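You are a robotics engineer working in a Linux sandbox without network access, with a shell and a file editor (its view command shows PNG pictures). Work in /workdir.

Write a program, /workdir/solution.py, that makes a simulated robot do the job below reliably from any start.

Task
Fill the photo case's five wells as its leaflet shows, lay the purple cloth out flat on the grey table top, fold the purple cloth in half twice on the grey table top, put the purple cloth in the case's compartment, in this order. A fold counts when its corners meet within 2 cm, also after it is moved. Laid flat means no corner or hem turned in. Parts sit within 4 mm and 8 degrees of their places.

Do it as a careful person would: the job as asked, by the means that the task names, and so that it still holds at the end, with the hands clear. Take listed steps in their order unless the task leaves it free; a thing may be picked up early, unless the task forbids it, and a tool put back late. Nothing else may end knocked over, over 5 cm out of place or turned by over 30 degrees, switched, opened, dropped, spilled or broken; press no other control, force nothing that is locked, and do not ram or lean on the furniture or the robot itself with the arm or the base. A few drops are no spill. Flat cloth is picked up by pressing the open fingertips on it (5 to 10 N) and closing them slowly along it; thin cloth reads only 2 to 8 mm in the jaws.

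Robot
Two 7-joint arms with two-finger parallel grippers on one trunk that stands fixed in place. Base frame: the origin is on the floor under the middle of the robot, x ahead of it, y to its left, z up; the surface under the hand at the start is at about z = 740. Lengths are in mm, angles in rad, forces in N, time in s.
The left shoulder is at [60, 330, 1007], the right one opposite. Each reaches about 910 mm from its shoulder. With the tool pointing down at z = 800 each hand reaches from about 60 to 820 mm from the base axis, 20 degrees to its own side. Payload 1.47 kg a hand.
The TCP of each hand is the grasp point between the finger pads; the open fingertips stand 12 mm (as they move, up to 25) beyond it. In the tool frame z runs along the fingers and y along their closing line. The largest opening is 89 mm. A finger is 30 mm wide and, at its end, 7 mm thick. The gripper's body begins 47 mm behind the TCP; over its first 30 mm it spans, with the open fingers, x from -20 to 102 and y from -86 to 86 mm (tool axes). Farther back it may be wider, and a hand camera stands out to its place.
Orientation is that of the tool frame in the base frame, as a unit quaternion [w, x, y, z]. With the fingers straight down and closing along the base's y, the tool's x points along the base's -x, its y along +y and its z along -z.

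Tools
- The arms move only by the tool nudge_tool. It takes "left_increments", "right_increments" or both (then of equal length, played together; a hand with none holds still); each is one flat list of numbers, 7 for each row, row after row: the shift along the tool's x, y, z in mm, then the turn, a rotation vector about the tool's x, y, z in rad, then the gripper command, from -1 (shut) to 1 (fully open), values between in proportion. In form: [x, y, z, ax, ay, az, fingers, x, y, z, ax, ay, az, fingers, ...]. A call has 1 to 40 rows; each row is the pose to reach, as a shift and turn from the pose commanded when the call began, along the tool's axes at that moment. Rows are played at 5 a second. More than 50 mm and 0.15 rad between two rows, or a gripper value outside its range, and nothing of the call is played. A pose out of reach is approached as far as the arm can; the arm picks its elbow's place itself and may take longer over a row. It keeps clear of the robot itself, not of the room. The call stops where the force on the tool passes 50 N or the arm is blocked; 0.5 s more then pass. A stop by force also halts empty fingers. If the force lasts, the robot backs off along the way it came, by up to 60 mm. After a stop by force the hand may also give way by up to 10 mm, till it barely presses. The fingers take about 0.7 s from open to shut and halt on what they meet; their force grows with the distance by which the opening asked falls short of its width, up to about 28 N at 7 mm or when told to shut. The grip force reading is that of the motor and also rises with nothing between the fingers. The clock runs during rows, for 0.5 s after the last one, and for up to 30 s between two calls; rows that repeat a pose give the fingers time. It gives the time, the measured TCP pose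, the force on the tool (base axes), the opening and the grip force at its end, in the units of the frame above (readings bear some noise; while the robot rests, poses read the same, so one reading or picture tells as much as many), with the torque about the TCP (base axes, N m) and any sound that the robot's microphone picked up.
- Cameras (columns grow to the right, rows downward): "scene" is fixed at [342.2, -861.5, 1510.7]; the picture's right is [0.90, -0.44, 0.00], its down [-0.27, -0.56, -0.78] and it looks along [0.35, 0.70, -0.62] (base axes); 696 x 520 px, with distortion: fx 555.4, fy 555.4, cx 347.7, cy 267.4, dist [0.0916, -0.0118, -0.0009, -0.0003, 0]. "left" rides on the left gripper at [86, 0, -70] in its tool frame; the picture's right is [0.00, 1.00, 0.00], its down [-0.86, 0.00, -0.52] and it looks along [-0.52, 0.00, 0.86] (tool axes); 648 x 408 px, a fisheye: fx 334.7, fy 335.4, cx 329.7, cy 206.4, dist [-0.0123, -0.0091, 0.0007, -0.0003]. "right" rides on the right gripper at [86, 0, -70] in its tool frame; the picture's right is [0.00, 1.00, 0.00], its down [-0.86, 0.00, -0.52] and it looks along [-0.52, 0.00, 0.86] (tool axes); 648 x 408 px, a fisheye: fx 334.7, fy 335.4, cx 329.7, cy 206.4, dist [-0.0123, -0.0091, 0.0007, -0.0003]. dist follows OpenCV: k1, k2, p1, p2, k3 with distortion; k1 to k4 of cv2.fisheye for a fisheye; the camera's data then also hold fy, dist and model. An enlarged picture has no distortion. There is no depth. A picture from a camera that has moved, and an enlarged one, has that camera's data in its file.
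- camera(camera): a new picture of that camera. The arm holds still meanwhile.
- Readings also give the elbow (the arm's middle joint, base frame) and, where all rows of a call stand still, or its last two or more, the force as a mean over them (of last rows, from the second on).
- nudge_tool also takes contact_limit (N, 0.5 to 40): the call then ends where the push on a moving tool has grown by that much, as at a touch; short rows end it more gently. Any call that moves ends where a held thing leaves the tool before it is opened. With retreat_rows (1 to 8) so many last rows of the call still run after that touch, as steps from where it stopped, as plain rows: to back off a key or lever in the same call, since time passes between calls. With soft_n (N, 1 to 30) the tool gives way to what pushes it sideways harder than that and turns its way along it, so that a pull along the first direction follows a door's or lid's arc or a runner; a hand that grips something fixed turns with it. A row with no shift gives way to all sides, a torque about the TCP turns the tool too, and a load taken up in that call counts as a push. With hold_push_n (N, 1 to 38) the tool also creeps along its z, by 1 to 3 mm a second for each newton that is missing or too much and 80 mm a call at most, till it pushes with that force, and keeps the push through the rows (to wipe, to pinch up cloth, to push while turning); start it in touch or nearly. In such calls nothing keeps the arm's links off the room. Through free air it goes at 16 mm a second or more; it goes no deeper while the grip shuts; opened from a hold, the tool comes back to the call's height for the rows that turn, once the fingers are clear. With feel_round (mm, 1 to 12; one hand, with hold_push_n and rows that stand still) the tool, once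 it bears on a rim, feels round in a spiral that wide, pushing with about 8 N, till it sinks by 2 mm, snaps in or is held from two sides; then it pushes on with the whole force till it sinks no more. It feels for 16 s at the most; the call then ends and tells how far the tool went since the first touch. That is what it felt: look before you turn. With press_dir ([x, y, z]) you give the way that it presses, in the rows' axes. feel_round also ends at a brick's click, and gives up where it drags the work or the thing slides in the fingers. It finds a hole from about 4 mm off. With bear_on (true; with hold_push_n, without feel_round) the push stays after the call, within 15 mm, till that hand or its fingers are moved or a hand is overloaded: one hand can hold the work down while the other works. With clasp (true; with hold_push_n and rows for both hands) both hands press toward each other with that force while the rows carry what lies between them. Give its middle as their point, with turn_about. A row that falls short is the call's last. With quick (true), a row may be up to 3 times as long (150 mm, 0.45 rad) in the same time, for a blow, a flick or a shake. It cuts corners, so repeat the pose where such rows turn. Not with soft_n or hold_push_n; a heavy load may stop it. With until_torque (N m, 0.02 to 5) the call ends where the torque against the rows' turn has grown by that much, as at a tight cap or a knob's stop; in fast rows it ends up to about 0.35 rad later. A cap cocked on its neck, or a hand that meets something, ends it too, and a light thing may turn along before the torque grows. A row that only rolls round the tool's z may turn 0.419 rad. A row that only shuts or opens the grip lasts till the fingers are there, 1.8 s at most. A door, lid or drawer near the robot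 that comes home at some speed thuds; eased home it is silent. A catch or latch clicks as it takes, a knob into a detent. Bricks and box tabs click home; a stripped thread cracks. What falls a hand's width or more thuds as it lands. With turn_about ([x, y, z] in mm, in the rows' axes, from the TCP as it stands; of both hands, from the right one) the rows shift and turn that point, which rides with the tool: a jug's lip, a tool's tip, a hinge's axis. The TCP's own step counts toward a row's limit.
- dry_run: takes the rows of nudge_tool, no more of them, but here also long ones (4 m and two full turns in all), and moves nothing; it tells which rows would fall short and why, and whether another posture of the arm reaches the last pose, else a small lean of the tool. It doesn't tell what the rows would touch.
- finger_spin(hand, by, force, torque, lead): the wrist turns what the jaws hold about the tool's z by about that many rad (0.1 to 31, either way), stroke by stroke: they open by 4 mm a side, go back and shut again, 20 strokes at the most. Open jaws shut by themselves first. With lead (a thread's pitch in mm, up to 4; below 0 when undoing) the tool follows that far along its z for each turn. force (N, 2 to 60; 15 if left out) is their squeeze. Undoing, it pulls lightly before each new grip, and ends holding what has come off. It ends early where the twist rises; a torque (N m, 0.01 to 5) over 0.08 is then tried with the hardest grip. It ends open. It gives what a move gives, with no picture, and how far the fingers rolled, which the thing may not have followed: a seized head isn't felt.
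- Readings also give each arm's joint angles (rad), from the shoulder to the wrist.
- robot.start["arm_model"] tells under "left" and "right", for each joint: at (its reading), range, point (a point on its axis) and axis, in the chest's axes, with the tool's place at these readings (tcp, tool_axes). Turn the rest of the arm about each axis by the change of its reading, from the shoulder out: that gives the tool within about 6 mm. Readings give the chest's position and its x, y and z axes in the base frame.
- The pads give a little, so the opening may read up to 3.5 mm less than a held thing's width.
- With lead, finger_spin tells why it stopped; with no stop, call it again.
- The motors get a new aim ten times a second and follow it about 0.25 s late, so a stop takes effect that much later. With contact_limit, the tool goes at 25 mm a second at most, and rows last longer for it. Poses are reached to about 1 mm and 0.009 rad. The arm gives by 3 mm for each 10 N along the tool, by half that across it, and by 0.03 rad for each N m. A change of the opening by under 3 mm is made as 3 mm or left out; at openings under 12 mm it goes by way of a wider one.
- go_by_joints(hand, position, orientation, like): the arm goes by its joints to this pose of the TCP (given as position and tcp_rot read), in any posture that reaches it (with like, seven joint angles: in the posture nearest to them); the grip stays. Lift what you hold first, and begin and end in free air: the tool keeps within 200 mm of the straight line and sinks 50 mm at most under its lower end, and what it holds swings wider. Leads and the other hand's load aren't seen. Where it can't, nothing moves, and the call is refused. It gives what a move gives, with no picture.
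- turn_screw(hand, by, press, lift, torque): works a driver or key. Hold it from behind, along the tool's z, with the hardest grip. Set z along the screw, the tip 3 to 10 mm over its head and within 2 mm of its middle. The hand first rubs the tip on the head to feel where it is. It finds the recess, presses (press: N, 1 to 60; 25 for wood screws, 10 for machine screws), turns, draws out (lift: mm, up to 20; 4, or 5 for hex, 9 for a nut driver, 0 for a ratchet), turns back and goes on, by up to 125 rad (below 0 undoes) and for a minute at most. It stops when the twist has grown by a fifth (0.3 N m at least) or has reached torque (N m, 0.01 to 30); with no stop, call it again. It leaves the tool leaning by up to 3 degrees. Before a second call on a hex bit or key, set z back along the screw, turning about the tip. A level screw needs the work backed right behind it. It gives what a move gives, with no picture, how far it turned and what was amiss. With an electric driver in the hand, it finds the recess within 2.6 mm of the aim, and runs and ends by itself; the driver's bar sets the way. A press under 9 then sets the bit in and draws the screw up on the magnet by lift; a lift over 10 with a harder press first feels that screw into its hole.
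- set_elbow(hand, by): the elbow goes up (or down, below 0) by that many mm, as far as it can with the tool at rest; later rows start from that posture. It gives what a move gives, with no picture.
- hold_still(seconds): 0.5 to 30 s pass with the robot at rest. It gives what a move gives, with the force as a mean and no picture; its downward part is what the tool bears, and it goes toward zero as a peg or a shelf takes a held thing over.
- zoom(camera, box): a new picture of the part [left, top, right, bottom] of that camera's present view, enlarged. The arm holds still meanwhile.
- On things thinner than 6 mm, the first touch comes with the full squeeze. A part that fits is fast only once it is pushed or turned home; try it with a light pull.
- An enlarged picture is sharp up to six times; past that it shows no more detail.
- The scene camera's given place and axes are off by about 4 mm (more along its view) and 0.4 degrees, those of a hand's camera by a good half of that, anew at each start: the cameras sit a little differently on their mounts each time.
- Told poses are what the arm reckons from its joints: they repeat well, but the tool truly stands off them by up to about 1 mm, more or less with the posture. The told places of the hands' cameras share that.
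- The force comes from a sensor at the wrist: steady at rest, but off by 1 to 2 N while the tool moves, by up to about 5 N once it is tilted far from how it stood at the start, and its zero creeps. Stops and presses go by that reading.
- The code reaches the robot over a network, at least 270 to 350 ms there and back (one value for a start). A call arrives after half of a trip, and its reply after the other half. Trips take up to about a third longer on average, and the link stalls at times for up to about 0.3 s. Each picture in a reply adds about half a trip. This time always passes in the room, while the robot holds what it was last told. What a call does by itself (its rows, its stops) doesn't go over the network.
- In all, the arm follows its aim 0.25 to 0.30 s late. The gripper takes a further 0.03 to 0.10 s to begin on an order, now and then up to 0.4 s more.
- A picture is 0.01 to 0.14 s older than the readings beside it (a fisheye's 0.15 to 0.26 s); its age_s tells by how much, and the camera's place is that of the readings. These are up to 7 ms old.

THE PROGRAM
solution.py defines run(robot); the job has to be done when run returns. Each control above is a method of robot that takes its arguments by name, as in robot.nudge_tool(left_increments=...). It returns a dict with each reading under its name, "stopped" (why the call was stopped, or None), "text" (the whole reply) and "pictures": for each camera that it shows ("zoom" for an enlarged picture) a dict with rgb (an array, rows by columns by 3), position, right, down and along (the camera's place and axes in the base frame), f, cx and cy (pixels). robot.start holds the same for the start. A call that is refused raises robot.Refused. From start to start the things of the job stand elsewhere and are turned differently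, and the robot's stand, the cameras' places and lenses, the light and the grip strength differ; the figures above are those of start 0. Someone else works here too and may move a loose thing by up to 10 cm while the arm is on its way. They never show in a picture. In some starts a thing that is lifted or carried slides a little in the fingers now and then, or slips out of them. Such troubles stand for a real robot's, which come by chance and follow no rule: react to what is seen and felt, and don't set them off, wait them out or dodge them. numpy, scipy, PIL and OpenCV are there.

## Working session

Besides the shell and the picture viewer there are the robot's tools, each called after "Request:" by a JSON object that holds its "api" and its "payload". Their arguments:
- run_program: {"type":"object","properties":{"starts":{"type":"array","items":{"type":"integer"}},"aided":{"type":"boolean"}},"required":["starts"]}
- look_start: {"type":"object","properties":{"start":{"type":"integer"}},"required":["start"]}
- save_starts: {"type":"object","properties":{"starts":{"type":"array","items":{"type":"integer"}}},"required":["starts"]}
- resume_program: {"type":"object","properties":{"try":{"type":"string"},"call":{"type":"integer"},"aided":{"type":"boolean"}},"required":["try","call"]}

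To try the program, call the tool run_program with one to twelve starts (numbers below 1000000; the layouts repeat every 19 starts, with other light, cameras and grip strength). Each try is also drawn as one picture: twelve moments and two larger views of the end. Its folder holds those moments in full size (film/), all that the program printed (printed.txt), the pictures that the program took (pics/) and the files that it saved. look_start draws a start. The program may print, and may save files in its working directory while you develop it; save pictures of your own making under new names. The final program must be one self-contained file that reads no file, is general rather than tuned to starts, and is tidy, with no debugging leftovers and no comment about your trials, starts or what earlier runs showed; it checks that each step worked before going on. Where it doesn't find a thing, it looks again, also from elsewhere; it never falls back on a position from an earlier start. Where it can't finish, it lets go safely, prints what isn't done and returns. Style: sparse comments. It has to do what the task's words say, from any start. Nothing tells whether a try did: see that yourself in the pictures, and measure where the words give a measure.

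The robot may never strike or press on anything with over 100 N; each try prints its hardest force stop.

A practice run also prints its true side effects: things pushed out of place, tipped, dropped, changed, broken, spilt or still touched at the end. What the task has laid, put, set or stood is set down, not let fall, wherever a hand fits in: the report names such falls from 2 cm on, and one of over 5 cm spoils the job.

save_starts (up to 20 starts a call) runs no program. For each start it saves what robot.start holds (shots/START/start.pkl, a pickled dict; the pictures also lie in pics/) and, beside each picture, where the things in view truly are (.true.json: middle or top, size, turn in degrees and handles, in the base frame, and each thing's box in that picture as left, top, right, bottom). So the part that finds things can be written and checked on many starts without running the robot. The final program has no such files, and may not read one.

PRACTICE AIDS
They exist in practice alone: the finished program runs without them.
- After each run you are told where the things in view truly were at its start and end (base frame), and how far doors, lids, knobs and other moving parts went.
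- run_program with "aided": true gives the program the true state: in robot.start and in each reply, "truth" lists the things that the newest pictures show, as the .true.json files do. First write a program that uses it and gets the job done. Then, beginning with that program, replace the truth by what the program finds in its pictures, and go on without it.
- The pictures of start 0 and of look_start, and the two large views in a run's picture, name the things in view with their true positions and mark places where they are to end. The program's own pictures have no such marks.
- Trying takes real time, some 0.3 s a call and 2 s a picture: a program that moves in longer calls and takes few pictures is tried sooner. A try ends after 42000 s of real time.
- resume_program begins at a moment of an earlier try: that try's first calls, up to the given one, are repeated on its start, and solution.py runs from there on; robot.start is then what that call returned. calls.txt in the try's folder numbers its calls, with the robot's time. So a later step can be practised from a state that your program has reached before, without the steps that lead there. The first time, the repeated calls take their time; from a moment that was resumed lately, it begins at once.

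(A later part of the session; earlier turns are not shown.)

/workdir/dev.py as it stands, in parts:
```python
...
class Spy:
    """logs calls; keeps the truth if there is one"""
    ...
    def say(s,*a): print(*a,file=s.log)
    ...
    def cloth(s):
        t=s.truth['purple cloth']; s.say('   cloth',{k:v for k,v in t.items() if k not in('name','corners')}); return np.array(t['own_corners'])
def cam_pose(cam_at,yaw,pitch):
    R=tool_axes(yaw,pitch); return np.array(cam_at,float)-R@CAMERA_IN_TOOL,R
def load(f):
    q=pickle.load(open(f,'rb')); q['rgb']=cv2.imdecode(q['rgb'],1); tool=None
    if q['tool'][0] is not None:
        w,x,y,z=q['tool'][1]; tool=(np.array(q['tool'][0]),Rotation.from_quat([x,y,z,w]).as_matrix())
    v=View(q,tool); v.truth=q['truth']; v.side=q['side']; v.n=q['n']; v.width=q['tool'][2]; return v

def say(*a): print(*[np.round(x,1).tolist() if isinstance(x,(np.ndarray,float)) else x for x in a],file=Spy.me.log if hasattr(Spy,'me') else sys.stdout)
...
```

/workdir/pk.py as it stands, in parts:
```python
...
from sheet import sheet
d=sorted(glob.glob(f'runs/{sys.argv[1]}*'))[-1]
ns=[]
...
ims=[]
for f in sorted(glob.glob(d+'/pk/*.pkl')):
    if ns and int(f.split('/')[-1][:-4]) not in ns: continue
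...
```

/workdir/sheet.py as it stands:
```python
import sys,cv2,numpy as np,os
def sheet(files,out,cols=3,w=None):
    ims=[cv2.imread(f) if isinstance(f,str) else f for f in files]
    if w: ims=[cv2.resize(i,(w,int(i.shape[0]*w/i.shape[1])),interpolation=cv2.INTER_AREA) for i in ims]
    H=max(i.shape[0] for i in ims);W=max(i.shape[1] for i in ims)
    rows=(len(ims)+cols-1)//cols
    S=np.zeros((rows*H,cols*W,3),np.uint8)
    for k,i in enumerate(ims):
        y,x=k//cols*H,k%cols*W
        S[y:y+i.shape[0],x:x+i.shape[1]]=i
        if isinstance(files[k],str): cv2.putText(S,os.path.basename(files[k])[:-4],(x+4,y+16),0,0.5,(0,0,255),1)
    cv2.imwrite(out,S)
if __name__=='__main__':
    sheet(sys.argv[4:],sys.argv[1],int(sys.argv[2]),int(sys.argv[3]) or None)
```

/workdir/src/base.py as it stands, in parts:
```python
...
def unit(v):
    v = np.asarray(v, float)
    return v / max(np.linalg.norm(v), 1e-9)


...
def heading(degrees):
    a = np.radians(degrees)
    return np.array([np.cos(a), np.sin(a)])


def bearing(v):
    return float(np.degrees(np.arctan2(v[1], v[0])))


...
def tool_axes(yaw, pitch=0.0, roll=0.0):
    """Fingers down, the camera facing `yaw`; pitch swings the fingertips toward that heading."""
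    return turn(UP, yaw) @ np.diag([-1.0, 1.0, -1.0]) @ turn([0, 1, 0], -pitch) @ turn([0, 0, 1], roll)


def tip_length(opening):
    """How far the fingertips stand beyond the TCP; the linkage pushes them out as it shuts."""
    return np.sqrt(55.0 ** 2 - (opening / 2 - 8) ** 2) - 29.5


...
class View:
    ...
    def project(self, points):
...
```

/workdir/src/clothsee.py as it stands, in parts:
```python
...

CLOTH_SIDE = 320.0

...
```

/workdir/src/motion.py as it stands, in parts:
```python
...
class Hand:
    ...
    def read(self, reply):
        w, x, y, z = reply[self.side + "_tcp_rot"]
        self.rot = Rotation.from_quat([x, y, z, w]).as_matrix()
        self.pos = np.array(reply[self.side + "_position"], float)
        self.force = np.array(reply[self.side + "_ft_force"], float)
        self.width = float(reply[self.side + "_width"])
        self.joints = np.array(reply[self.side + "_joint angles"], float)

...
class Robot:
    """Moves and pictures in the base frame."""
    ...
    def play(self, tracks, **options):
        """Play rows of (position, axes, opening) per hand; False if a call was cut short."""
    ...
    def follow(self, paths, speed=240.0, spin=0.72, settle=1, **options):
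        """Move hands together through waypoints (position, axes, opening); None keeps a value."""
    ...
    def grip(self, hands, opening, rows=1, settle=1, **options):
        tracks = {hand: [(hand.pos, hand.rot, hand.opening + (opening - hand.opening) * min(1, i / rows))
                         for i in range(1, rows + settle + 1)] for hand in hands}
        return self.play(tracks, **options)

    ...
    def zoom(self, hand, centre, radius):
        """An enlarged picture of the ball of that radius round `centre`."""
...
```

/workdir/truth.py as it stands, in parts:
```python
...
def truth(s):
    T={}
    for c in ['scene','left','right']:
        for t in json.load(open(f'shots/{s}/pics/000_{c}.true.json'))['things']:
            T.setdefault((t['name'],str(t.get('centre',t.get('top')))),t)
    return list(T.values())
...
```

Request:
{"api": "run_program", "payload": {"starts": [0,1,2,4,6,8,9,11,13,18], "aided": true}}

```text
start 0: the program ran to its end; ended at 156 s after 43 calls; force stops 0; side effects: none; picture: runs/007_start0/film.png
truly, at the start (base frame, mm): orange photo case middle [561.0, -133.0, 753.0], turned -84.0 degrees; puck light middle [625.0, -392.0, 765.0], turned -102.0 degrees; macro lens middle [380.0, -341.0, 768.0], turned -102.0 degrees; ball head middle [435.0, -373.0, 777.0], turned 132.0 degrees; putty pot middle [562.0, -387.0, 767.0], turned -48.0 degrees; lens spray middle [497.0, -365.0, 780.0], turned -102.0 degrees; purple cloth middle [423.0, 136.0, 759.0], its own corners [[456.0, 253.0, 741.0], [487.0, 131.0, 741.0], [344.0, 104.0, 741.0], [334.0, 107.0, 741.0]], 25% lying open; grey table top top [699.0, -10.0, 740.0], turned 90.0 degrees; case's compartment top [617.0, -127.0, 745.0],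 turned -84.0 degrees; narrow plywood board middle [510.0, -368.0, 744.0], turned -102.0 degrees; cross coupler middle [645.0, -535.0, 753.0], turned -45.0 degrees; nylon spacer middle [740.0, -530.0, 758.0], turned -90.0 degrees; nylon spacer middle [740.0, -560.0, 758.0], turned -90.0 degrees
truly, at the end (base frame, mm): orange photo case middle [565.0, -128.0, 753.0], turned -83.0 degrees; puck light middle [625.0, -392.0, 765.0], turned -102.0 degrees; macro lens middle [380.0, -341.0, 768.0], turned -102.0 degrees; ball head middle [435.0, -373.0, 777.0], turned 132.0 degrees; putty pot middle [562.0, -387.0, 767.0], turned -48.0 degrees; lens spray middle [497.0, -365.0, 780.0], turned -102.0 degrees; purple cloth middle [436.0, 391.0, 740.0], its own corners [[290.0, 344.0, 652.0], [419.0, 380.0, 741.0], [687.0, 378.0, 753.0], [403.0, 447.0, 654.0]], 36% lying open; grey table top top [699.0, -10.0, 740.0], turned 90.0 degrees; case's compartment top [621.0, -121.0, 745.0], turned -83.0 degrees; narrow plywood board middle [510.0, -368.0, 744.0], turned -102.0 degrees

start 1: the program ran to its end; ended at 125 s after 40 calls; force stops 0; side effects: none; picture: runs/007_start1/film.png
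truly, at the start (base frame, mm): orange photo case middle [572.0, -289.0, 753.0], turned -99.0 degrees; puck light middle [625.0, -537.0, 765.0], turned -96.0 degrees; macro lens middle [376.0, -512.0, 768.0], turned -96.0 degrees; ball head middle [439.0, -518.0, 777.0], turned -96.0 degrees; putty pot middle [551.0, -530.0, 767.0], turned -96.0 degrees; lens spray middle [494.0, -524.0, 780.0], turned -96.0 degrees; purple cloth middle [436.0, -91.0, 761.0], its own corners [[423.0, 28.0, 741.0], [506.0, -63.0, 741.0], [377.0, -218.0, 740.0], [378.0, -183.0, 752.0]], 22% lying open; grey table top top [699.0, -160.0, 740.0], turned 90.0 degrees; case's compartment top [627.0, -297.0, 745.0], turned -99.0 degrees
truly, at the end (base frame, mm): orange photo case middle [572.0, -289.0, 753.0], turned -99.0 degrees; puck light middle [625.0, -537.0, 765.0], turned -96.0 degrees; macro lens middle [376.0, -512.0, 768.0], turned -96.0 degrees; ball head middle [439.0, -518.0, 777.0], turned -96.0 degrees; putty pot middle [551.0, -530.0, 767.0], turned -96.0 degrees; lens spray middle [494.0, -524.0, 780.0], turned -96.0 degrees; purple cloth middle [544.0, 83.0, 743.0], its own corners [[687.0, 277.0, 749.0], [528.0, -9.0, 741.0], [431.0, -56.0, 741.0], [401.0, 173.0, 741.0]], 70% lying open; grey table top top [699.0, -160.0, 740.0], turned 90.0 degrees; case's compartment top [627.0, -297.0, 745.0], turned -99.0 degrees; narrow plywood board middle [507.0, -525.0, 744.0], turned -96.0 degrees

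start 2: the program ran to its end; ended at 97 s after 37 calls; force stops 0; side effects: none; picture: runs/007_start2/film.png
truly, at the start (base frame, mm): orange photo case middle [480.0, -259.0, 753.0], turned -80.0 degrees; puck light middle [572.0, -470.0, 765.0], turned -87.0 degrees; macro lens middle [322.0, -484.0, 768.0], turned -87.0 degrees; ball head middle [386.0, -481.0, 777.0], turned -87.0 degrees; putty pot middle [463.0, -485.0, 767.0], turned -143.0 degrees; lens spray middle [414.0, -410.0, 762.0], turned -175.0 degrees; purple cloth middle [369.0, -30.0, 757.0], its own corners [[383.0, 95.0, 741.0], [422.0, -28.0, 741.0], [264.0, -122.0, 757.0], [232.0, -77.0, 723.0]], 29% lying open; grey table top top [649.0, -110.0, 740.0], turned 90.0 degrees; case's compartment top [535.0, -250.0, 745.0], turned -80.0 degrees; narrow plywood board middle [454.0, -477.0, 744.0], turned -87.0 degrees
truly, at the end (base frame, mm): orange photo case middle [480.0, -259.0, 753.0], turned -80.0 degrees; puck light middle [572.0, -470.0, 765.0], turned -87.0 degrees; macro lens middle [322.0, -484.0, 768.0], turned -87.0 degrees; ball head middle [386.0, -481.0, 777.0], turned -87.0 degrees; putty pot middle [463.0, -485.0, 767.0], turned -143.0 degrees; lens spray middle [414.0, -410.0, 762.0], turned -175.0 degrees; purple cloth middle [482.0, -25.0, 747.0], its own corners [[602.0, 76.0, 744.0], [413.0, 117.0, 742.0], [278.0, -102.0, 746.0], [392.0, -40.0, 745.0]], 45% lying open; grey table top top [649.0, -110.0, 740.0], turned 90.0 degrees; case's compartment top [535.0, -250.0, 745.0], turned -80.0 degrees; narrow plywood board middle [454.0, -477.0, 744.0], turned -87.0 degrees

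start 4: the program ran to its end; ended at 149 s after 43 calls; force stops 0; side effects: none; picture: runs/007_start4/film.png
truly, at the start (base frame, mm): orange photo case middle [520.0, -154.0, 753.0], turned -93.0 degrees; puck light middle [528.0, -390.0, 765.0], turned -93.0 degrees; macro lens middle [278.0, -377.0, 768.0], turned -93.0 degrees; ball head middle [342.0, -380.0, 777.0], turned -93.0 degrees; putty pot middle [454.0, -386.0, 767.0], turned -93.0 degrees; lens spray middle [378.0, -309.0, 751.0], turned 177.0 degrees; purple cloth middle [398.0, 168.0, 758.0], its own corners [[426.0, 287.0, 741.0], [479.0, 178.0, 741.0], [343.0, 120.0, 761.0], [383.0, 94.0, 757.0]], 23% lying open; grey table top top [599.0, -10.0, 740.0], turned 90.0 degrees; case's compartment top [576.0, -157.0, 745.0], turned -93.0 degrees; narrow plywood board middle [410.0, -384.0, 744.0], turned -93.0 degrees
truly, at the end (base frame, mm): orange photo case middle [527.0, -146.0, 753.0], turned -92.0 degrees; puck light middle [528.0, -390.0, 765.0], turned -93.0 degrees; macro lens middle [278.0, -377.0, 768.0], turned -93.0 degrees; ball head middle [342.0, -380.0, 777.0], turned -93.0 degrees; putty pot middle [454.0, -386.0, 767.0], turned -93.0 degrees; lens spray middle [378.0, -309.0, 751.0], turned 177.0 degrees; purple cloth middle [472.0, 298.0, 750.0], its own corners [[294.0, 253.0, 741.0], [523.0, 375.0, 741.0], [634.0, 392.0, 741.0], [524.0, 192.0, 741.0]], 34% lying open; grey table top top [599.0, -10.0, 740.0], turned 90.0 degrees; case's compartment top [583.0, -148.0, 745.0], turned -92.0 degrees; narrow plywood board middle [410.0, -384.0, 744.0], turned -93.0 degrees; cross coupler middle [545.0, -535.0, 753.0], turned -45.0 degrees

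start 6: the program ran to its end; ended at 120 s after 37 calls; force stops 0; side effects: none; picture: runs/007_start6/film.png
truly, at the start (base frame, mm): orange photo case middle [514.0, -195.0, 753.0], turned -104.0 degrees; puck light middle [578.0, -427.0, 765.0], turned -96.0 degrees; macro lens middle [331.0, -426.0, 768.0], turned -14.0 degrees; ball head middle [394.0, -436.0, 777.0], turned -147.0 degrees; putty pot middle [505.0, -419.0, 767.0], turned -96.0 degrees; lens spray middle [450.0, -428.0, 780.0], turned 75.0 degrees; purple cloth middle [400.0, 36.0, 761.0], its own corners [[368.0, 158.0, 741.0], [453.0, 47.0, 741.0], [312.0, -51.0, 745.0], [341.0, -30.0, 741.0]], 25% lying open; grey table top top [649.0, -60.0, 740.0], turned 90.0 degrees; case's compartment top [569.0, -209.0, 745.0], turned -104.0 degrees; narrow plywood board middle [461.0, -414.0, 744.0], turned -96.0 degrees; cross coupler middle [595.0, -585.0, 753.0], turned -45.0 degrees; nylon spacer middle [690.0, -580.0, 758.0], turned -90.0 degrees
truly, at the end (base frame, mm): orange photo case middle [514.0, -195.0, 753.0], turned -104.0 degrees; puck light middle [578.0, -427.0, 765.0], turned -96.0 degrees; macro lens middle [331.0, -426.0, 768.0], turned -14.0 degrees; ball head middle [394.0, -436.0, 777.0], turned -147.0 degrees; putty pot middle [505.0, -419.0, 767.0], turned -96.0 degrees; lens spray middle [450.0, -428.0, 780.0], turned 75.0 degrees; purple cloth middle [454.0, 171.0, 742.0], its own corners [[302.0, -19.0, 746.0], [310.0, 312.0, 741.0], [602.0, 362.0, 746.0], [566.0, 85.0, 741.0]], 92% lying open; grey table top top [649.0, -60.0, 740.0], turned 90.0 degrees; case's compartment top [569.0, -209.0, 745.0], turned -104.0 degrees; narrow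 plywood board middle [461.0, -414.0, 744.0], turned -96.0 degrees

start 8: the program ran to its end; ended at 132 s after 42 calls; force stops 0; side effects: none; picture: runs/007_start8/film.png
truly, at the start (base frame, mm): orange photo case middle [563.0, -163.0, 753.0], turned 89.0 degrees; puck light middle [625.0, -403.0, 765.0], turned -148.0 degrees; macro lens middle [373.0, -375.0, 768.0], turned -90.0 degrees; ball head middle [455.0, -292.0, 766.0], turned -69.0 degrees; putty pot middle [549.0, -375.0, 767.0], turned -90.0 degrees; lens spray middle [597.0, -299.0, 762.0], turned -177.0 degrees; purple cloth middle [420.0, 127.0, 758.0], its own corners [[447.0, 248.0, 741.0], [481.0, 125.0, 741.0], [297.0, 87.0, 760.0], [389.0, 33.0, 790.0]], 24% lying open; grey table top top [699.0, -10.0, 740.0], turned 90.0 degrees; case's compartment top [507.0, -162.0, 745.0], turned 89.0 degrees; narrow plywood board middle [505.0, -375.0, 744.0], turned -90.0 degrees
truly, at the end (base frame, mm): orange photo case middle [563.0, -163.0, 753.0], turned 89.0 degrees; puck light middle [625.0, -403.0, 765.0], turned -148.0 degrees; macro lens middle [373.0, -375.0, 768.0], turned -90.0 degrees; ball head middle [455.0, -292.0, 766.0], turned -69.0 degrees; putty pot middle [549.0, -375.0, 767.0], turned -90.0 degrees; lens spray middle [597.0, -299.0, 762.0], turned -177.0 degrees; purple cloth middle [492.0, 153.0, 742.0], its own corners [[324.0, -17.0, 745.0], [312.0, 305.0, 741.0], [651.0, 328.0, 741.0], [664.0, -9.0, 741.0]], 95% lying open; grey table top top [699.0, -10.0, 740.0], turned 90.0 degrees; case's compartment top [507.0, -162.0, 745.0], turned 89.0 degrees; narrow plywood board middle [505.0, -375.0, 744.0], turned -90.0 degrees

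start 9: the program crashed; ended at 85 s after 23 calls; force stops 0; side effects: pk cloth on the floor; picture: runs/007_start9/film.png
truly, at the start (base frame, mm): orange photo case middle [425.0, -301.0, 753.0], turned -75.0 degrees; puck light middle [523.0, -525.0, 765.0], turned -90.0 degrees; macro lens middle [279.0, -502.0, 768.0], turned -112.0 degrees; ball head middle [337.0, -525.0, 777.0], turned -90.0 degrees; putty pot middle [449.0, -525.0, 767.0], turned -90.0 degrees; lens spray middle [352.0, -456.0, 751.0], turned 137.0 degrees; purple cloth middle [388.0, 1.0, 760.0], its own corners [[395.0, 116.0, 741.0], [452.0, -10.0, 741.0], [312.0, -42.0, 741.0], [317.0, -38.0, 741.0]], 23% lying open; grey table top top [599.0, -160.0, 740.0], turned 90.0 degrees; case's compartment top [479.0, -286.0, 745.0], turned -75.0 degrees; narrow plywood board middle [405.0, -525.0, 744.0], turned -90.0 degrees; cross coupler middle [545.0, -685.0, 753.0], turned -45.0 degrees; teal gear motor middle [545.0, -786.0, 758.0], turned -90.0 degrees
truly, at the end (base frame, mm): orange photo case middle [425.0, -301.0, 753.0], turned -75.0 degrees; puck light middle [523.0, -525.0, 765.0], turned -90.0 degrees; macro lens middle [279.0, -502.0, 768.0], turned -112.0 degrees; ball head middle [337.0, -525.0, 777.0], turned -90.0 degrees; putty pot middle [449.0, -525.0, 767.0], turned -90.0 degrees; lens spray middle [352.0, -456.0, 751.0], turned 137.0 degrees; purple cloth middle [337.0, 329.0, 13.0], its own corners [[365.0, 392.0, 54.0], [360.0, 335.0, 11.0], [198.0, 324.0, 1.0], [496.0, 310.0, 1.0]], 21% lying open; grey table top top [599.0, -160.0, 740.0], turned 90.0 degrees; case's compartment top [479.0, -286.0, 745.0], turned -75.0 degrees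; narrow plywood board middle [405.0, -525.0, 744.0], turned -90.0 degrees
truly, parts that move: door lever turns from 0 (shut) to 40 (open) degrees: -0 at the start, -0 to -0 on the way, -0 at the end
Traceback (most recent call last):
  File "solution.py", line 5, in run
    w=ClothWork(b,TrueRoom(x)); w.flatten(); say('FLAT')
                                ~~~~~~~~~^^
  File "cloth.py", line 212, in flatten
  File "cloth.py", line 53, in survey
AttributeError: 'Silhouette' object has no attribute 'centre'

start 11: the program ran to its end; ended at 108 s after 35 calls; force stops 0; side effects: none; picture: runs/007_start11/film.png
truly, at the start (base frame, mm): orange photo case middle [492.0, -174.0, 753.0], turned -68.0 degrees; puck light middle [579.0, -443.0, 765.0], turned -8.0 degrees; macro lens middle [327.0, -437.0, 768.0], turned -85.0 degrees; ball head middle [391.0, -431.0, 777.0], turned -85.0 degrees; putty pot middle [503.0, -420.0, 767.0], turned -85.0 degrees; lens spray middle [449.0, -354.0, 751.0], turned -175.0 degrees; purple cloth middle [435.0, 158.0, 758.0], its own corners [[469.0, 264.0, 741.0], [489.0, 133.0, 741.0], [365.0, 131.0, 757.0], [344.0, 148.0, 741.0]], 25% lying open; grey table top top [649.0, -60.0, 740.0], turned 90.0 degrees; case's compartment top [544.0, -153.0, 745.0], turned -68.0 degrees; narrow plywood board middle [459.0, -425.0, 744.0], turned -85.0 degrees; cross coupler middle [595.0, -585.0, 753.0], turned -45.0 degrees
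truly, at the end (base frame, mm): orange photo case middle [492.0, -174.0, 753.0], turned -68.0 degrees; puck light middle [579.0, -443.0, 765.0], turned -8.0 degrees; macro lens middle [327.0, -437.0, 768.0], turned -85.0 degrees; ball head middle [391.0, -431.0, 777.0], turned -85.0 degrees; putty pot middle [503.0, -420.0, 767.0], turned -85.0 degrees; lens spray middle [449.0, -354.0, 751.0], turned -175.0 degrees; purple cloth middle [541.0, 184.0, 755.0], its own corners [[523.0, 166.0, 741.0], [442.0, 29.0, 741.0], [481.0, 160.0, 750.0], [563.0, 256.0, 762.0]], 31% lying open; grey table top top [649.0, -60.0, 740.0], turned 90.0 degrees; case's compartment top [544.0, -153.0, 745.0], turned -68.0 degrees; narrow plywood board middle [459.0, -425.0, 744.0], turned -85.0 degrees
truly, parts that move: brown pizza box lid flap turns from 90 (shut) to 0 (open) degrees: 0 at the start, 0 to 0 on the way, 0 at the end

start 13: the program ran to its end; ended at 134 s after 40 calls; force stops 0; side effects: none; picture: runs/007_start13/film.png
truly, at the start (base frame, mm): orange photo case middle [437.0, -180.0, 753.0], turned -95.0 degrees; puck light middle [522.0, -393.0, 765.0], turned -111.0 degrees; macro lens middle [273.0, -375.0, 768.0], turned -90.0 degrees; ball head middle [337.0, -375.0, 777.0], turned -90.0 degrees; putty pot middle [448.0, -403.0, 767.0], turned -139.0 degrees; lens spray middle [362.0, -307.0, 762.0], turned -140.0 degrees; purple cloth middle [389.0, 92.0, 757.0], its own corners [[389.0, 211.0, 741.0], [443.0, 95.0, 741.0], [311.0, -6.0, 789.0], [334.0, 15.0, 753.0]], 22% lying open; grey table top top [599.0, -10.0, 740.0], turned 90.0 degrees; case's compartment top [493.0, -184.0, 745.0], turned -95.0 degrees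; narrow plywood board middle [405.0, -375.0, 744.0], turned -90.0 degrees
truly, at the end (base frame, mm): orange photo case middle [391.0, -170.0, 753.0], turned -91.0 degrees; puck light middle [522.0, -394.0, 765.0], turned -110.0 degrees; macro lens middle [273.0, -381.0, 768.0], turned -89.0 degrees; ball head middle [337.0, -380.0, 777.0], turned -89.0 degrees; putty pot middle [448.0, -406.0, 767.0], turned -138.0 degrees; lens spray middle [360.0, -309.0, 751.0], turned -179.0 degrees; purple cloth middle [453.0, 30.0, 749.0], its own corners [[320.0, -85.0, 767.0], [480.0, -17.0, 741.0], [409.0, 223.0, 742.0], [444.0, 89.0, 741.0]], 34% lying open; grey table top top [599.0, -10.0, 740.0], turned 90.0 degrees; case's compartment top [447.0, -170.0, 745.0], turned -91.0 degrees; narrow plywood board middle [405.0, -379.0, 744.0], turned -89.0 degrees; cross coupler middle [545.0, -535.0, 753.0], turned -45.0 degrees
truly, parts that move: door lever turns from 0 (shut) to 40 (open) degrees: -0 at the start, -0 to -0 on the way, -0 at the end

start 18: the program ran to its end; ended at 122 s after 36 calls; force stops 0; side effects: none; picture: runs/007_start18/film.png
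truly, at the start (base frame, mm): orange photo case middle [560.0, -205.0, 753.0], turned -80.0 degrees; puck light middle [673.0, -425.0, 765.0], turned -90.0 degrees; macro lens middle [423.0, -425.0, 768.0], turned -90.0 degrees; ball head middle [503.0, -445.0, 777.0], turned -176.0 degrees; putty pot middle [599.0, -436.0, 767.0], turned -134.0 degrees; lens spray middle [525.0, -399.0, 780.0], turned -179.0 degrees; purple cloth middle [487.0, 62.0, 758.0], its own corners [[499.0, 198.0, 741.0], [534.0, 68.0, 741.0], [380.0, 5.0, 761.0], [390.0, 9.0, 741.0]], 23% lying open; grey table top top [749.0, -60.0, 740.0], turned 90.0 degrees; case's compartment top [616.0, -196.0, 745.0], turned -80.0 degrees; narrow plywood board middle [555.0, -425.0, 744.0], turned -90.0 degrees
truly, at the end (base frame, mm): orange photo case middle [560.0, -205.0, 753.0], turned -80.0 degrees; puck light middle [673.0, -425.0, 765.0], turned -90.0 degrees; macro lens middle [423.0, -425.0, 768.0], turned -90.0 degrees; ball head middle [503.0, -445.0, 777.0], turned -176.0 degrees; putty pot middle [599.0, -436.0, 767.0], turned -134.0 degrees; lens spray middle [525.0, -399.0, 780.0], turned -179.0 degrees; purple cloth middle [572.0, -41.0, 757.0], its own corners [[788.0, -66.0, 748.0], [612.0, -6.0, 743.0], [372.0, -89.0, 743.0], [625.0, -2.0, 741.0]], 30% lying open; grey table top top [749.0, -60.0, 740.0], turned 90.0 degrees; case's compartment top [616.0, -196.0, 745.0], turned -80.0 degrees; narrow plywood board middle [555.0, -425.0, 744.0], turned -90.0 degrees
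```

```bash
cd /workdir; for d in runs/007_*; do echo $d $(stat -c '%y' $d/log.txt | cut -c12-19) $(grep -o 'real=[0-9./]*' $d/log.txt | tail -1); grep -E "reach" $d/log.txt | sed -E 's/^(\[[0-9]+\]).*!! ..(left|right).*\(row/\1 \2 row/' | cut -c1-80; done
cat > surveys.py <<'E'
exec(open('dev.py').read())
import glob
rows=[]; S=int(sys.argv[2]) if len(sys.argv)>2 else 190
for d in sorted(glob.glob(f'runs/{sys.argv[1]}*'),key=lambda d:int(d.split('start')[-1])):
    ims=[]
    for f in sorted(glob.glob(d+'/pk/*')):
        v=load(f)
        if v.model or v.side!='left': continue
        im=v.rgb[:,:,::-1].copy()
        if 'purple cloth' in v.truth:
            for c in v.truth['purple cloth']['own_corners']: cv2.circle(im,tuple(v.project(c).astype(int)),8,(0,255,0),3)
        im=cv2.resize(im,(S,S),interpolation=cv2.INTER_AREA); cv2.putText(im,f"{d.split('start')[-1]}:{v.n}",(2,12),0,.45,(0,0,255),1); ims.append(im)
    rows.append(ims)
n=max(map(len,rows))
cols=[np.vstack(r+[np.zeros((S,S,3),np.uint8)]*(n-len(r))) for r in rows]
cv2.imwrite('v/a.png',np.hstack(cols))
E
python3 surveys.py 007
```

```text
runs/007_start0 12:12:23 real=2.1/898
runs/007_start1 12:10:00 real=1.7/719
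runs/007_start11 12:07:22 real=1.7/592
[20] right row 3: joint 1 at its end (1 is at the shoulder); short by 16.0 mm an
[31] right row 16: joint 1 at its end (1 is at the shoulder); short by 8.0 mm an
[33] right row 2: joint 1 at its end (1 is at the shoulder); short by 41.0 mm an
runs/007_start13 12:09:43 real=1.7/737
runs/007_start18 12:08:20 real=1.9/652
[32] right row 1: the arm would meet the other arm; short by 12.0 mm and 0.122 r
[34] left row 3: the arm would meet the other arm; short by 24.0 mm and 0.0 rad)
runs/007_start2 12:06:28 real=1.8/538
runs/007_start4 12:13:21 real=1.7/920
runs/007_start6 12:08:33 real=2.0/634
runs/007_start8 12:12:10 real=2.3/849
runs/007_start9 12:05:10 real=1.4/459
```

View /workdir/v/a.png

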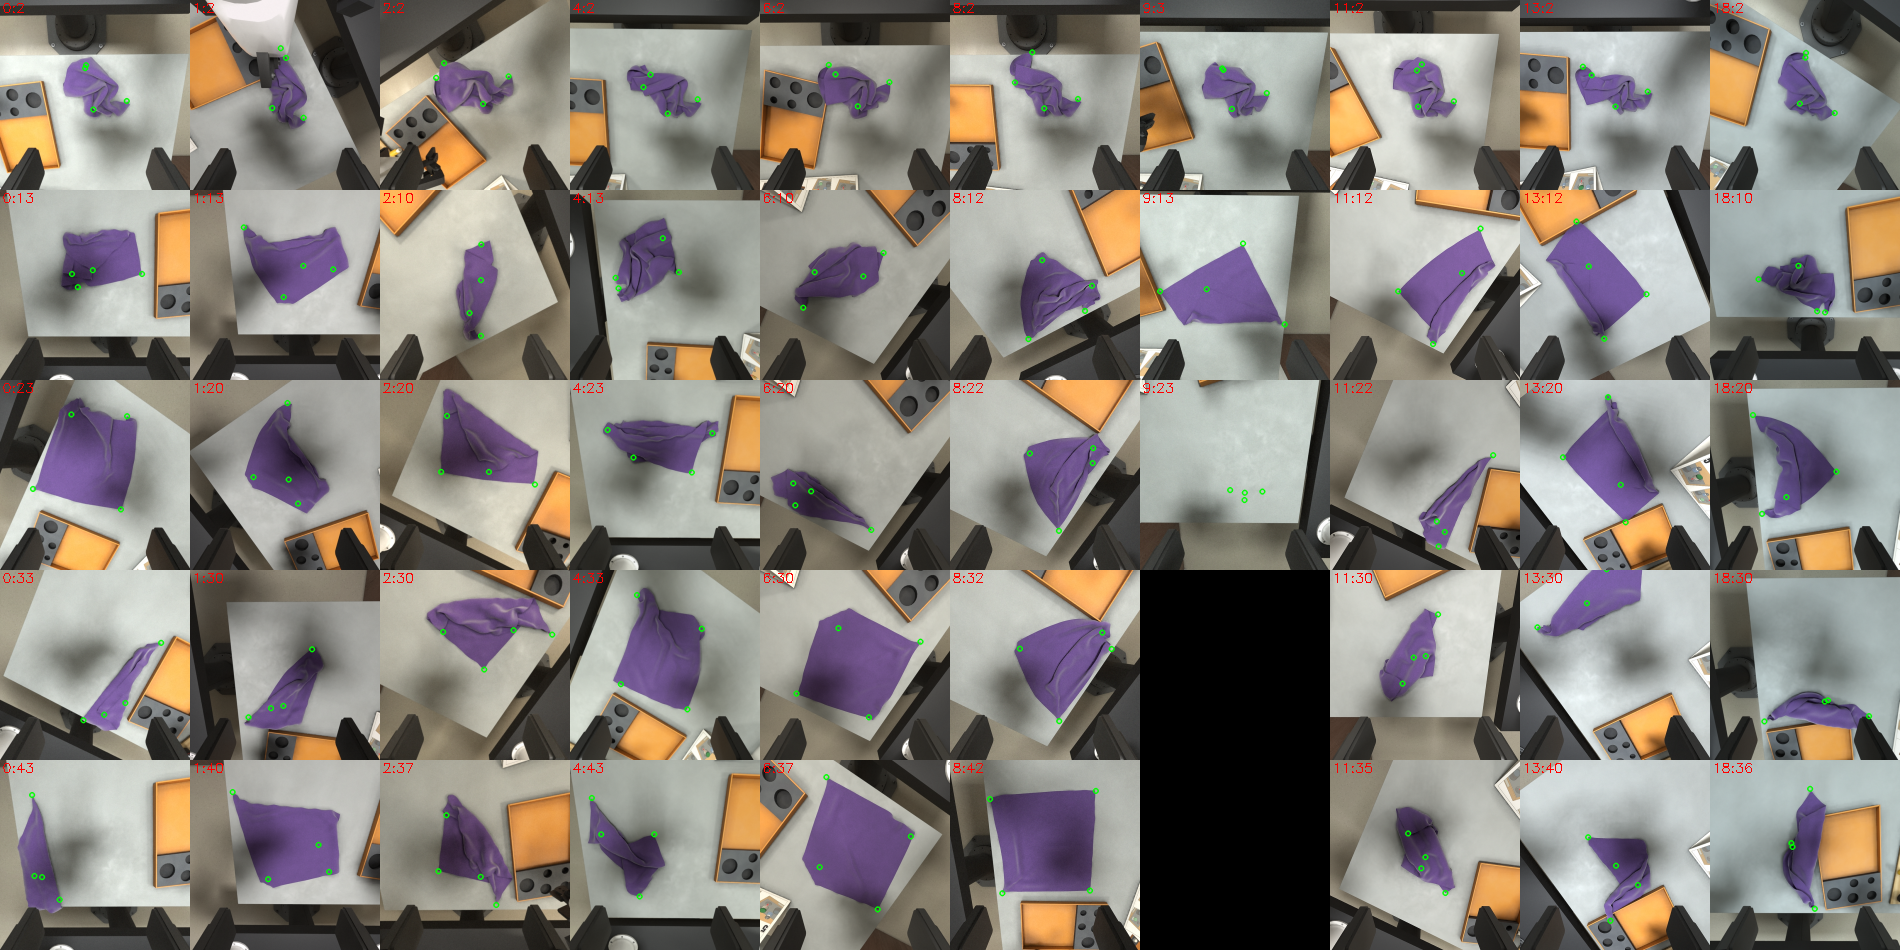

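```bash
cd /workdir; cat > brief.py <<'E'
import sys,re,glob
for d in sorted(glob.glob(f'runs/{sys.argv[1]}')):
    print('\n'+d,end=' ')
    for l in open(d+'/log.txt'):
        if l.startswith('  survey'): print('\n  S',l.split(']')[1].split()[0],end=' ')
        elif l.startswith('  span'): print('span',l.split()[1],end=' ')
        elif l.startswith('['):
            w=re.findall(r' w([0-9.]+)',l)
            if w and float(w[0])<25:
                F=[eval(f) for f in re.findall(r'F(\[.*?\])',l)]
                print('/'.join(w)+('F'+'/'.join(str(round(max(f,key=abs))) for f in F) if max(max(map(abs,f)) for f in F)>1.5 else ''),end=' ')
E
python3 brief.py '007*'; grep -h "cloth" runs/007_start8/log.txt | tail -2;  grep -h "survey" runs/007_start8/log.txt | tail -1
```

```text
runs/007_start0 
  S 26.4 2.7/2.4F9/8 2.7/2.4 2.7/2.4F-3/3 span 170.3 2.7/2.4F6/4 
  S 40.6 10.5/2.1F8/6 2.7/2.1 2.7/2.1F-2/2 span 302.2 4.8/2.1F11/1 
  S 88.5 1.2/2.4F7/5 0.9/2.4 0.0/2.4 span 305.0 0.0/2.4F1/3 
  S 31.9 2.4/1.5F6/8 2.4/0.0 2.4/0.0 span 441.3 2.4/0.0F0/5 
  S 35.5 
runs/007_start1 
  S 20.1 4.3/5.2F5/8 2.4/1.9 2.9/1.9F-3/3 span 245.7 2.9/1.9F-2/5 
  S 55.7 0.0/1.9F7/7 
  S 55.9 4.0/1.9F8/6 0.0/1.9 0.0/1.9 span 454.9 0.0/1.9 
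  S 43.3 1.9/1.2F7/7 1.9/0.8 1.9/0.8F-2/2 span 312.7 1.9/0.8F2/0 
  S 79.8 
runs/007_start11 
  S 26.5 3.2/4.3F8/7 2.7/1.9 2.7/1.9F-3/2 span 319.4 2.7/1.9F2/4 
  S 61.3 1.1/2.4F6/6 1.1/2.4 0.0/2.4 span 319.5 0.0/2.4 
  S 34.0 1.9F7 1.9 
  S 34.5 
  S 34.2 
runs/007_start13 
  S 23.4 2.8/2.5F7/7 3.2/2.5 3.2/2.8F-3/3 span 324.6 3.2/2.5F-1/2 
  S 67.8 7.5/0.0F7/4 
  S 67.7 8.0/1.2F6/4 3.2/0.8 3.2/0.8 span 440.0 3.2/0.0F1/40 
  S 32.2 0.8/4.5F8/7 0.0/4.5 0.0/4.5 span 461.1 0.0/3.5F0/41 
  S 38.5 
runs/007_start18 
  S 22.2 0.0/1.9F6/7 
  S 28.8 1.9/4.8F6/8 1.9/1.9 1.9/1.9 span 320.9 1.9/1.9 
  S 47.0 1.6/3.5F5/7 0.0/1.9 0.0/1.9 span 445.4 0.0/1.9 
  S 32.4 
  S 31.6 
runs/007_start2 
  S 29.1 3.7F9 3.7 
  S 30.2 2.7/8.2F7/8 2.4/2.0 2.7/2.0F-4/3 span 294.8 2.7/2.0F-2/3 
  S 60.0 1.4/2.0F8/7 0.0/2.0 0.0/2.0 span 456.6 0.0/2.0 
  S 47.2 8.2/0.0F7/5 
  S 47.7 
runs/007_start4 
  S 23.2 2.4/5.1F8/8 2.0/1.7 2.4/2.0F-3/3 span 157.2 2.0/2.0F2/7 
  S 34.6 4.4/5.1F11/7 2.0/2.7 2.0/2.7F-3/3 span 318.9 2.0/2.7F-1/8 
  S 39.1 4.1/1.4F8/6 2.4/0.7 2.4/0.7F-2/1 span 290.8 2.4/0.7F2/0 
  S 79.7 2.0/3.7F6/7 2.0/0.0 2.0/0.0 span 456.5 2.0/0.0F0/3 
  S 35.6 
runs/007_start6 
  S 27.3 4.1F6 2.4 
  S 39.2 2.0/9.2F4/6 2.0/1.5 2.0/0.0 span 344.5 2.0/0.0 
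  S 35.5 1.5/2.8F8/5 1.5/2.0F-2/2 1.5/2.4F-3/3 span 284.4 1.5/2.0 
  S 105.6 2.4/0.0F6/4 
  S 105.8 
runs/007_start8 
  S 25.2 2.5/4.8F6/9 2.5/4.8 2.5/5.2F-3/2 span 266.6 2.5/4.8F0/6 
  S 50.3 2.5/7.5F5/9 2.5/6.0 2.5/6.0F-2/2 span 296.2 2.0/5.5F0/4 
  S 56.5 2.5/7.2F6/10 2.5/3.2 2.8/4.0F-2/2 span 312.6 2.5/3.5F2/2 
  S 72.2 3.2/2.5F5/5 1.5/2.5 1.5/2.5 span 269.4 1.5/2.5 
  S 107.7 
runs/007_start9 
  S 24.2 2.8/2.4F7/7 2.4/2.4 2.8/2.4F-2/2 span 349.3 2.8/2.4F4/1 
  S 75.6 2.4/1.6F6/6 2.4/1.2 2.4/0.0 span 305.9 2.4/0.0    cloth {'centre': [492.0, 153.0, 742.0], 'top_z': 753.0, 'own_corners': [[324.0, -17.0, 745.0], [312.0, 305.0, 741.0], [651.0, 328.0, 741.0], [664.0, -9.0, 741.0]], 'lies_open': 0.95}
GIVEUP the cloth does not lie flat
  survey [493.3, 157.4] 107.7 [([659.0, -5.0], 0.0), ([646.0, 328.0], 0.0), ([313.0, 304.0], 0.4), ([324.0, -14.0], 0.6)]
```

```bash
cd /workdir
sed -i 's/CLOTH_SIDE = 320.0/CLOTH_SIDE = 340.0/' src/clothsee.py
cat > exp.py <<'E'
exec(open('/workdir/dev.py').read())
def variant():
    L=open('/workdir/v/queue').read().split('\n'); open('/workdir/v/queue','w').write('\n'.join(L[1:])); say('VARIANT',L[0]); return eval(L[0])
def tcp(xy,h,rot,w=0): return at(xy,740+h+14*abs(rot[2,0]))-tip_length(w)*rot[:,2]
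def pinch2(b,T,w,F=8,step=7):
    b.follow({h:[(tcp(p,70,R,w),R,w)] for h,(p,R) in T.items()},settle=0)
    b.follow({h:[(tcp(p,z,R,w),R,w) for z in (30,10,4,1,-1)] for h,(p,R) in T.items()},speed=150)
    tr={}
    for h in T:
        lev=h.pos+UP*np.clip(0.3*(h.force[2]-F),-3,12)
        tr[h]=[(lev-h.rot[:,2]*(tip_length(o)-tip_length(w)),h.rot,o) for o in list(np.linspace(w,13,int((w-13)/step)+1))+[0,0]]
    b.play(tr)
def closeup(b,h): return b.zoom(h,h.pos+25*h.rot[:,2],55)
def overview(b,c,r=230):
    L,R=b.left,b.right; y=bearing(L.rot[:,1])-90; y=np.clip(round((y%360)/90)*90,90,270)
    p,Q=cam_pose(at(c-30*heading(y),1150),y,-15)
    b.follow({L:[(p,Q,89)],R:[([400,-230,950],tool_axes(bearing(R.rot[:,1])-90),None)]}); b.zoom(L,at(c,740),r); return b.api.cloth()
E
cat > solution.py <<'E'
exec(open('/workdir/exp.py').read())
def run(robot):
    x=Spy(robot); b=Robot(x); L,R=b.left,b.right; V=variant()
    C=x.cloth()[:,:2]; src={L:C[2],R:C[3]}; dst={L:C[1]+[0,10],R:C[0]-[0,10]}
    d=unit(C[1]+C[0]-C[2]-C[3]); e={L:unit(C[3]-C[2]),R:unit(C[2]-C[3])}
    T={h:(src[h]+V['a']*d+V['b']*e[h],tool_axes(V['yaw'][i],V.get('p0',0))) for i,h in enumerate((L,R))}
    pinch2(b,T,V['w'])
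    paths={}
    for i,h in enumerate((L,R)):
        p0=T[h][0]; p1=dst[h]-V['a']*d+V['b']*e[h]; paths[h]=[]
        for s in np.linspace(0,1,9)[1:]:
            Q=tool_axes(V['yaw'][i]+V['dy'][i]*s,V.get('p0',0)*(1-s)+V.get('p1',0)*s)
            paths[h].append((tcp(p0+(p1-p0)*(1-np.cos(np.pi*s))/2+e[h]*5*np.sin(np.pi*s),4+115*np.sin(np.pi*s),Q),Q,None))
    b.follow({h:p[:2] for h,p in paths.items()},speed=150,settle=0); closeup(b,L); closeup(b,R); x.cloth()
    b.follow({h:p[2:] for h,p in paths.items()},speed=150,settle=0); closeup(b,L); x.cloth()
    b.grip([L,R],45,rows=2,settle=0)
    b.follow({h:[(h.pos+at(-d*10,10),None,None),(h.pos+at(-d*20,100),None,None)] for h in (L,R)},settle=0)
    overview(b,np.array([420,150]))
E
cat > v/queue <<'E'
dict(a=22,b=22,w=56,yaw=(225,135),dy=(90,-90))
dict(a=18,b=20,w=50,yaw=(90,270),dy=(0,0))
dict(a=8,b=28,w=50,yaw=(180,180),dy=(0,0))
E
```

```text
(no output)
```

Request:
{"api": "resume_program", "payload": {"try": "007_start8", "call": 42, "aided": true}}

```text
start 8: the program ran to its end; ended at 169 s after 13 calls; force stops 0; side effects: none; picture: runs/008_start8/film.png
truly, at the start (base frame, mm): orange photo case middle [563.0, -163.0, 753.0], turned 89.0 degrees; puck light middle [625.0, -403.0, 765.0], turned -148.0 degrees; macro lens middle [373.0, -375.0, 768.0], turned -90.0 degrees; ball head middle [455.0, -292.0, 766.0], turned -69.0 degrees; putty pot middle [549.0, -375.0, 767.0], turned -90.0 degrees; lens spray middle [597.0, -299.0, 762.0], turned -177.0 degrees; purple cloth middle [420.0, 127.0, 758.0], its own corners [[447.0, 248.0, 741.0], [481.0, 125.0, 741.0], [297.0, 87.0, 760.0], [389.0, 33.0, 790.0]], 24% lying open; grey table top top [699.0, -10.0, 740.0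], turned 90.0 degrees; case's compartment top [507.0, -162.0, 745.0], turned 89.0 degrees; narrow plywood board middle [505.0, -375.0, 744.0], turned -90.0 degrees
truly, at the end (base frame, mm): orange photo case middle [563.0, -163.0, 753.0], turned 89.0 degrees; puck light middle [625.0, -403.0, 765.0], turned -148.0 degrees; macro lens middle [373.0, -375.0, 768.0], turned -90.0 degrees; ball head middle [455.0, -292.0, 766.0], turned -69.0 degrees; putty pot middle [549.0, -375.0, 767.0], turned -90.0 degrees; lens spray middle [597.0, -299.0, 762.0], turned -177.0 degrees; purple cloth middle [436.0, 175.0, 746.0], its own corners [[359.0, -33.0, 741.0], [324.0, 314.0, 741.0], [313.0, 320.0, 751.0], [617.0, 178.0, 741.0]], 55% lying open; grey table top top [699.0, -10.0, 740.0], turned 90.0 degrees; case's compartment top [507.0, -162.0, 745.0], turned 89.0 degrees; narrow plywood board middle [505.0, -375.0, 744.0], turned -90.0 degrees; cross coupler middle [645.0, -535.0, 753.0], turned -45.0 degrees
```

Request:
{"api": "resume_program", "payload": {"try": "007_start8", "call": 42, "aided": true}}

```text
start 8: the program ran to its end; ended at 164 s after 13 calls; force stops 0; side effects: none; picture: runs/009_start8/film.png
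truly, at the start (base frame, mm): orange photo case middle [563.0, -163.0, 753.0], turned 89.0 degrees; puck light middle [625.0, -403.0, 765.0], turned -148.0 degrees; macro lens middle [373.0, -375.0, 768.0], turned -90.0 degrees; ball head middle [455.0, -292.0, 766.0], turned -69.0 degrees; putty pot middle [549.0, -375.0, 767.0], turned -90.0 degrees; lens spray middle [597.0, -299.0, 762.0], turned -177.0 degrees; purple cloth middle [420.0, 127.0, 758.0], its own corners [[447.0, 248.0, 741.0], [481.0, 125.0, 741.0], [297.0, 87.0, 760.0], [389.0, 33.0, 790.0]], 24% lying open; grey table top top [699.0, -10.0, 740.0], turned 90.0 degrees; case's compartment top [507.0, -162.0, 745.0], turned 89.0 degrees; narrow plywood board middle [505.0, -375.0, 744.0], turned -90.0 degrees
truly, at the end (base frame, mm): orange photo case middle [563.0, -163.0, 753.0], turned 89.0 degrees; puck light middle [625.0, -403.0, 765.0], turned -148.0 degrees; macro lens middle [373.0, -375.0, 768.0], turned -90.0 degrees; ball head middle [455.0, -292.0, 766.0], turned -69.0 degrees; putty pot middle [549.0, -375.0, 767.0], turned -90.0 degrees; lens spray middle [597.0, -299.0, 762.0], turned -177.0 degrees; purple cloth middle [401.0, 148.0, 742.0], its own corners [[335.0, -22.0, 741.0], [327.0, 315.0, 741.0], [332.0, 315.0, 744.0], [343.0, -25.0, 745.0]], 47% lying open; grey table top top [699.0, -10.0, 740.0], turned 90.0 degrees; case's compartment top [507.0, -162.0, 745.0], turned 89.0 degrees; narrow plywood board middle [505.0, -375.0, 744.0], turned -90.0 degrees; cross coupler middle [645.0, -535.0, 753.0], turned -45.0 degrees
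```

Request:
{"api": "resume_program", "payload": {"try": "007_start8", "call": 42, "aided": true}}

```text
start 8: the program ran to its end; ended at 162 s after 12 calls; force stops 0; side effects: none; picture: runs/010_start8/film.png
truly, at the start (base frame, mm): orange photo case middle [563.0, -163.0, 753.0], turned 89.0 degrees; puck light middle [625.0, -403.0, 765.0], turned -148.0 degrees; macro lens middle [373.0, -375.0, 768.0], turned -90.0 degrees; ball head middle [455.0, -292.0, 766.0], turned -69.0 degrees; putty pot middle [549.0, -375.0, 767.0], turned -90.0 degrees; lens spray middle [597.0, -299.0, 762.0], turned -177.0 degrees; purple cloth middle [420.0, 127.0, 758.0], its own corners [[447.0, 248.0, 741.0], [481.0, 125.0, 741.0], [297.0, 87.0, 760.0], [389.0, 33.0, 790.0]], 24% lying open; grey table top top [699.0, -10.0, 740.0], turned 90.0 degrees; case's compartment top [507.0, -162.0, 745.0], turned 89.0 degrees; narrow plywood board middle [505.0, -375.0, 744.0], turned -90.0 degrees
truly, at the end (base frame, mm): orange photo case middle [563.0, -163.0, 753.0], turned 89.0 degrees; puck light middle [625.0, -403.0, 765.0], turned -148.0 degrees; macro lens middle [373.0, -375.0, 768.0], turned -90.0 degrees; ball head middle [455.0, -292.0, 766.0], turned -69.0 degrees; putty pot middle [549.0, -375.0, 767.0], turned -90.0 degrees; lens spray middle [597.0, -299.0, 762.0], turned -177.0 degrees; purple cloth middle [377.0, 143.0, 742.0], its own corners [[330.0, -29.0, 741.0], [309.0, 307.0, 741.0], [325.0, 306.0, 745.0], [338.0, -27.0, 749.0]], 48% lying open; grey table top top [699.0, -10.0, 740.0], turned 90.0 degrees; case's compartment top [507.0, -162.0, 745.0], turned 89.0 degrees; narrow plywood board middle [505.0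, -375.0, 744.0], turned -90.0 degrees; cross coupler middle [645.0, -535.0, 753.0], turned -45.0 degrees
```

```bash
cd /workdir; cat > last.py <<'E'
"""last.py N cols width: logs + pictures of the last N runs"""
import sys,glob,pickle,cv2,re
from sheet import sheet
ims=[]
for d in sorted(glob.glob('runs/*'))[-int(sys.argv[1]):]:
    print('\n'+d,end=' ')
    for l in open(d+'/log.txt'):
        if l.startswith('['):
            w=re.findall(r' w([0-9.]+)',l); F=[eval(f) for f in re.findall(r'F(\[.*?\])',l)]
            if w: print(l.split()[0]+'/'.join(w)+('F'+'/'.join(str(round(max(f,key=abs))) for f in F) if max(max(map(abs,f)) for f in F)>1.5 else ''),l[l.index('!!'):].strip() if '!!' in l and 'as was asked' not in l else '',end=' ')
        elif 'own_corners' in l: print('\n   ',l[l.index("'top_z"):].strip().replace('.0','').replace("'",''))
        else: print(l.strip())
    for f in sorted(glob.glob(d+'/pk/*.pkl')):
        q=pickle.load(open(f,'rb')); im=cv2.imdecode(q['rgb'],1)[:,:,::-1].copy(); cv2.putText(im,f"{d[5:8]}:{q['n']} {q['side']}",(5,28),0,1,(0,0,255),2); ims.append(im)
sheet(ims,'v/a.png',int(sys.argv[2]),int(sys.argv[3]))
E
python3 last.py 3 4 360
```

```text
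runs/008_start8 VARIANT dict(a=22,b=22,w=56,yaw=(225,135),dy=(90,-90))

    top_z: 753, own_corners: [[324, -17, 745], [312, 305, 741], [651, 328, 741], [664, -9, 741]], lies_open: 0.95}
[1]55.5/56.5  [2]56.0/56.8F4/3  [3]3.5/0.0F4/4  [4]2.0/0.0  
    top_z: 839, own_corners: [[348, -33, 741], [326, 310, 741], [600, 333, 830], [689, 33, 741]], lies_open: 0.83}
[7]2.0/0.0  [8]2.0/0.0  
    top_z: 770, own_corners: [[358, -32, 741], [324, 314, 741], [312, 318, 753], [617, 178, 741]], lies_open: 0.55}
[10]44.8/44.8  [11]44.8/44.8  [12]88.8/44.8  
    top_z: 769, own_corners: [[359, -33, 741], [324, 314, 741], [313, 320, 751], [617, 178, 741]], lies_open: 0.55}

runs/009_start8 VARIANT dict(a=18,b=20,w=50,yaw=(90,270),dy=(0,0))

    top_z: 753, own_corners: [[324, -17, 745], [312, 305, 741], [651, 328, 741], [664, -9, 741]], lies_open: 0.95}
[1]54.8/49.5  [2]50.5/49.5  [3]50.5/50.0F2/2  [4]3.5/2.8F4/4  [5]2.5/2.5  
    top_z: 839, own_corners: [[338, -23, 743], [328, 312, 741], [590, 322, 825], [600, -10, 824]], lies_open: 0.79}
[8]2.5/2.5  
    top_z: 761, own_corners: [[335, -22, 743], [327, 315, 741], [330, 315, 746], [341, -26, 746]], lies_open: 0.47}
[10]45.2/45.5  [11]45.2/45.5  [12]88.8/45.5  
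    top_z: 761, own_corners: [[335, -22, 741], [327, 315, 741], [332, 315, 744], [343, -25, 745]], lies_open: 0.47}

runs/010_start8 VARIANT dict(a=8,b=28,w=50,yaw=(180,180),dy=(0,0))

    top_z: 753, own_corners: [[324, -17, 745], [312, 305, 741], [651, 328, 741], [664, -9, 741]], lies_open: 0.95}
[1]50.0/49.5  [2]50.0/49.5F3/3  [3]8.0/0.8F6/4  [4]0.8/0.8 !! ['stopped in row 4 (left hand): the held thing left the tool; the commanded pose is now the measured one'] 
    top_z: 808, own_corners: [[333, -29, 742], [313, 305, 741], [615, 303, 768], [630, 3, 777]], lies_open: 0.84}
[7]0.0/0.0 !! ['stopped in row 15 (right hand): the held thing left the tool; the commanded pose is now the measured one'] 
    top_z: 758, own_corners: [[330, -29, 741], [309, 307, 741], [324, 305, 746], [338, -26, 751]], lies_open: 0.48}
[9]44.8/44.8  [10]44.8/44.8  [11]88.8/44.8  
    top_z: 758, own_corners: [[330, -29, 741], [309, 307, 741], [325, 306, 745], [338, -27, 749]], lies_open: 0.48}
```

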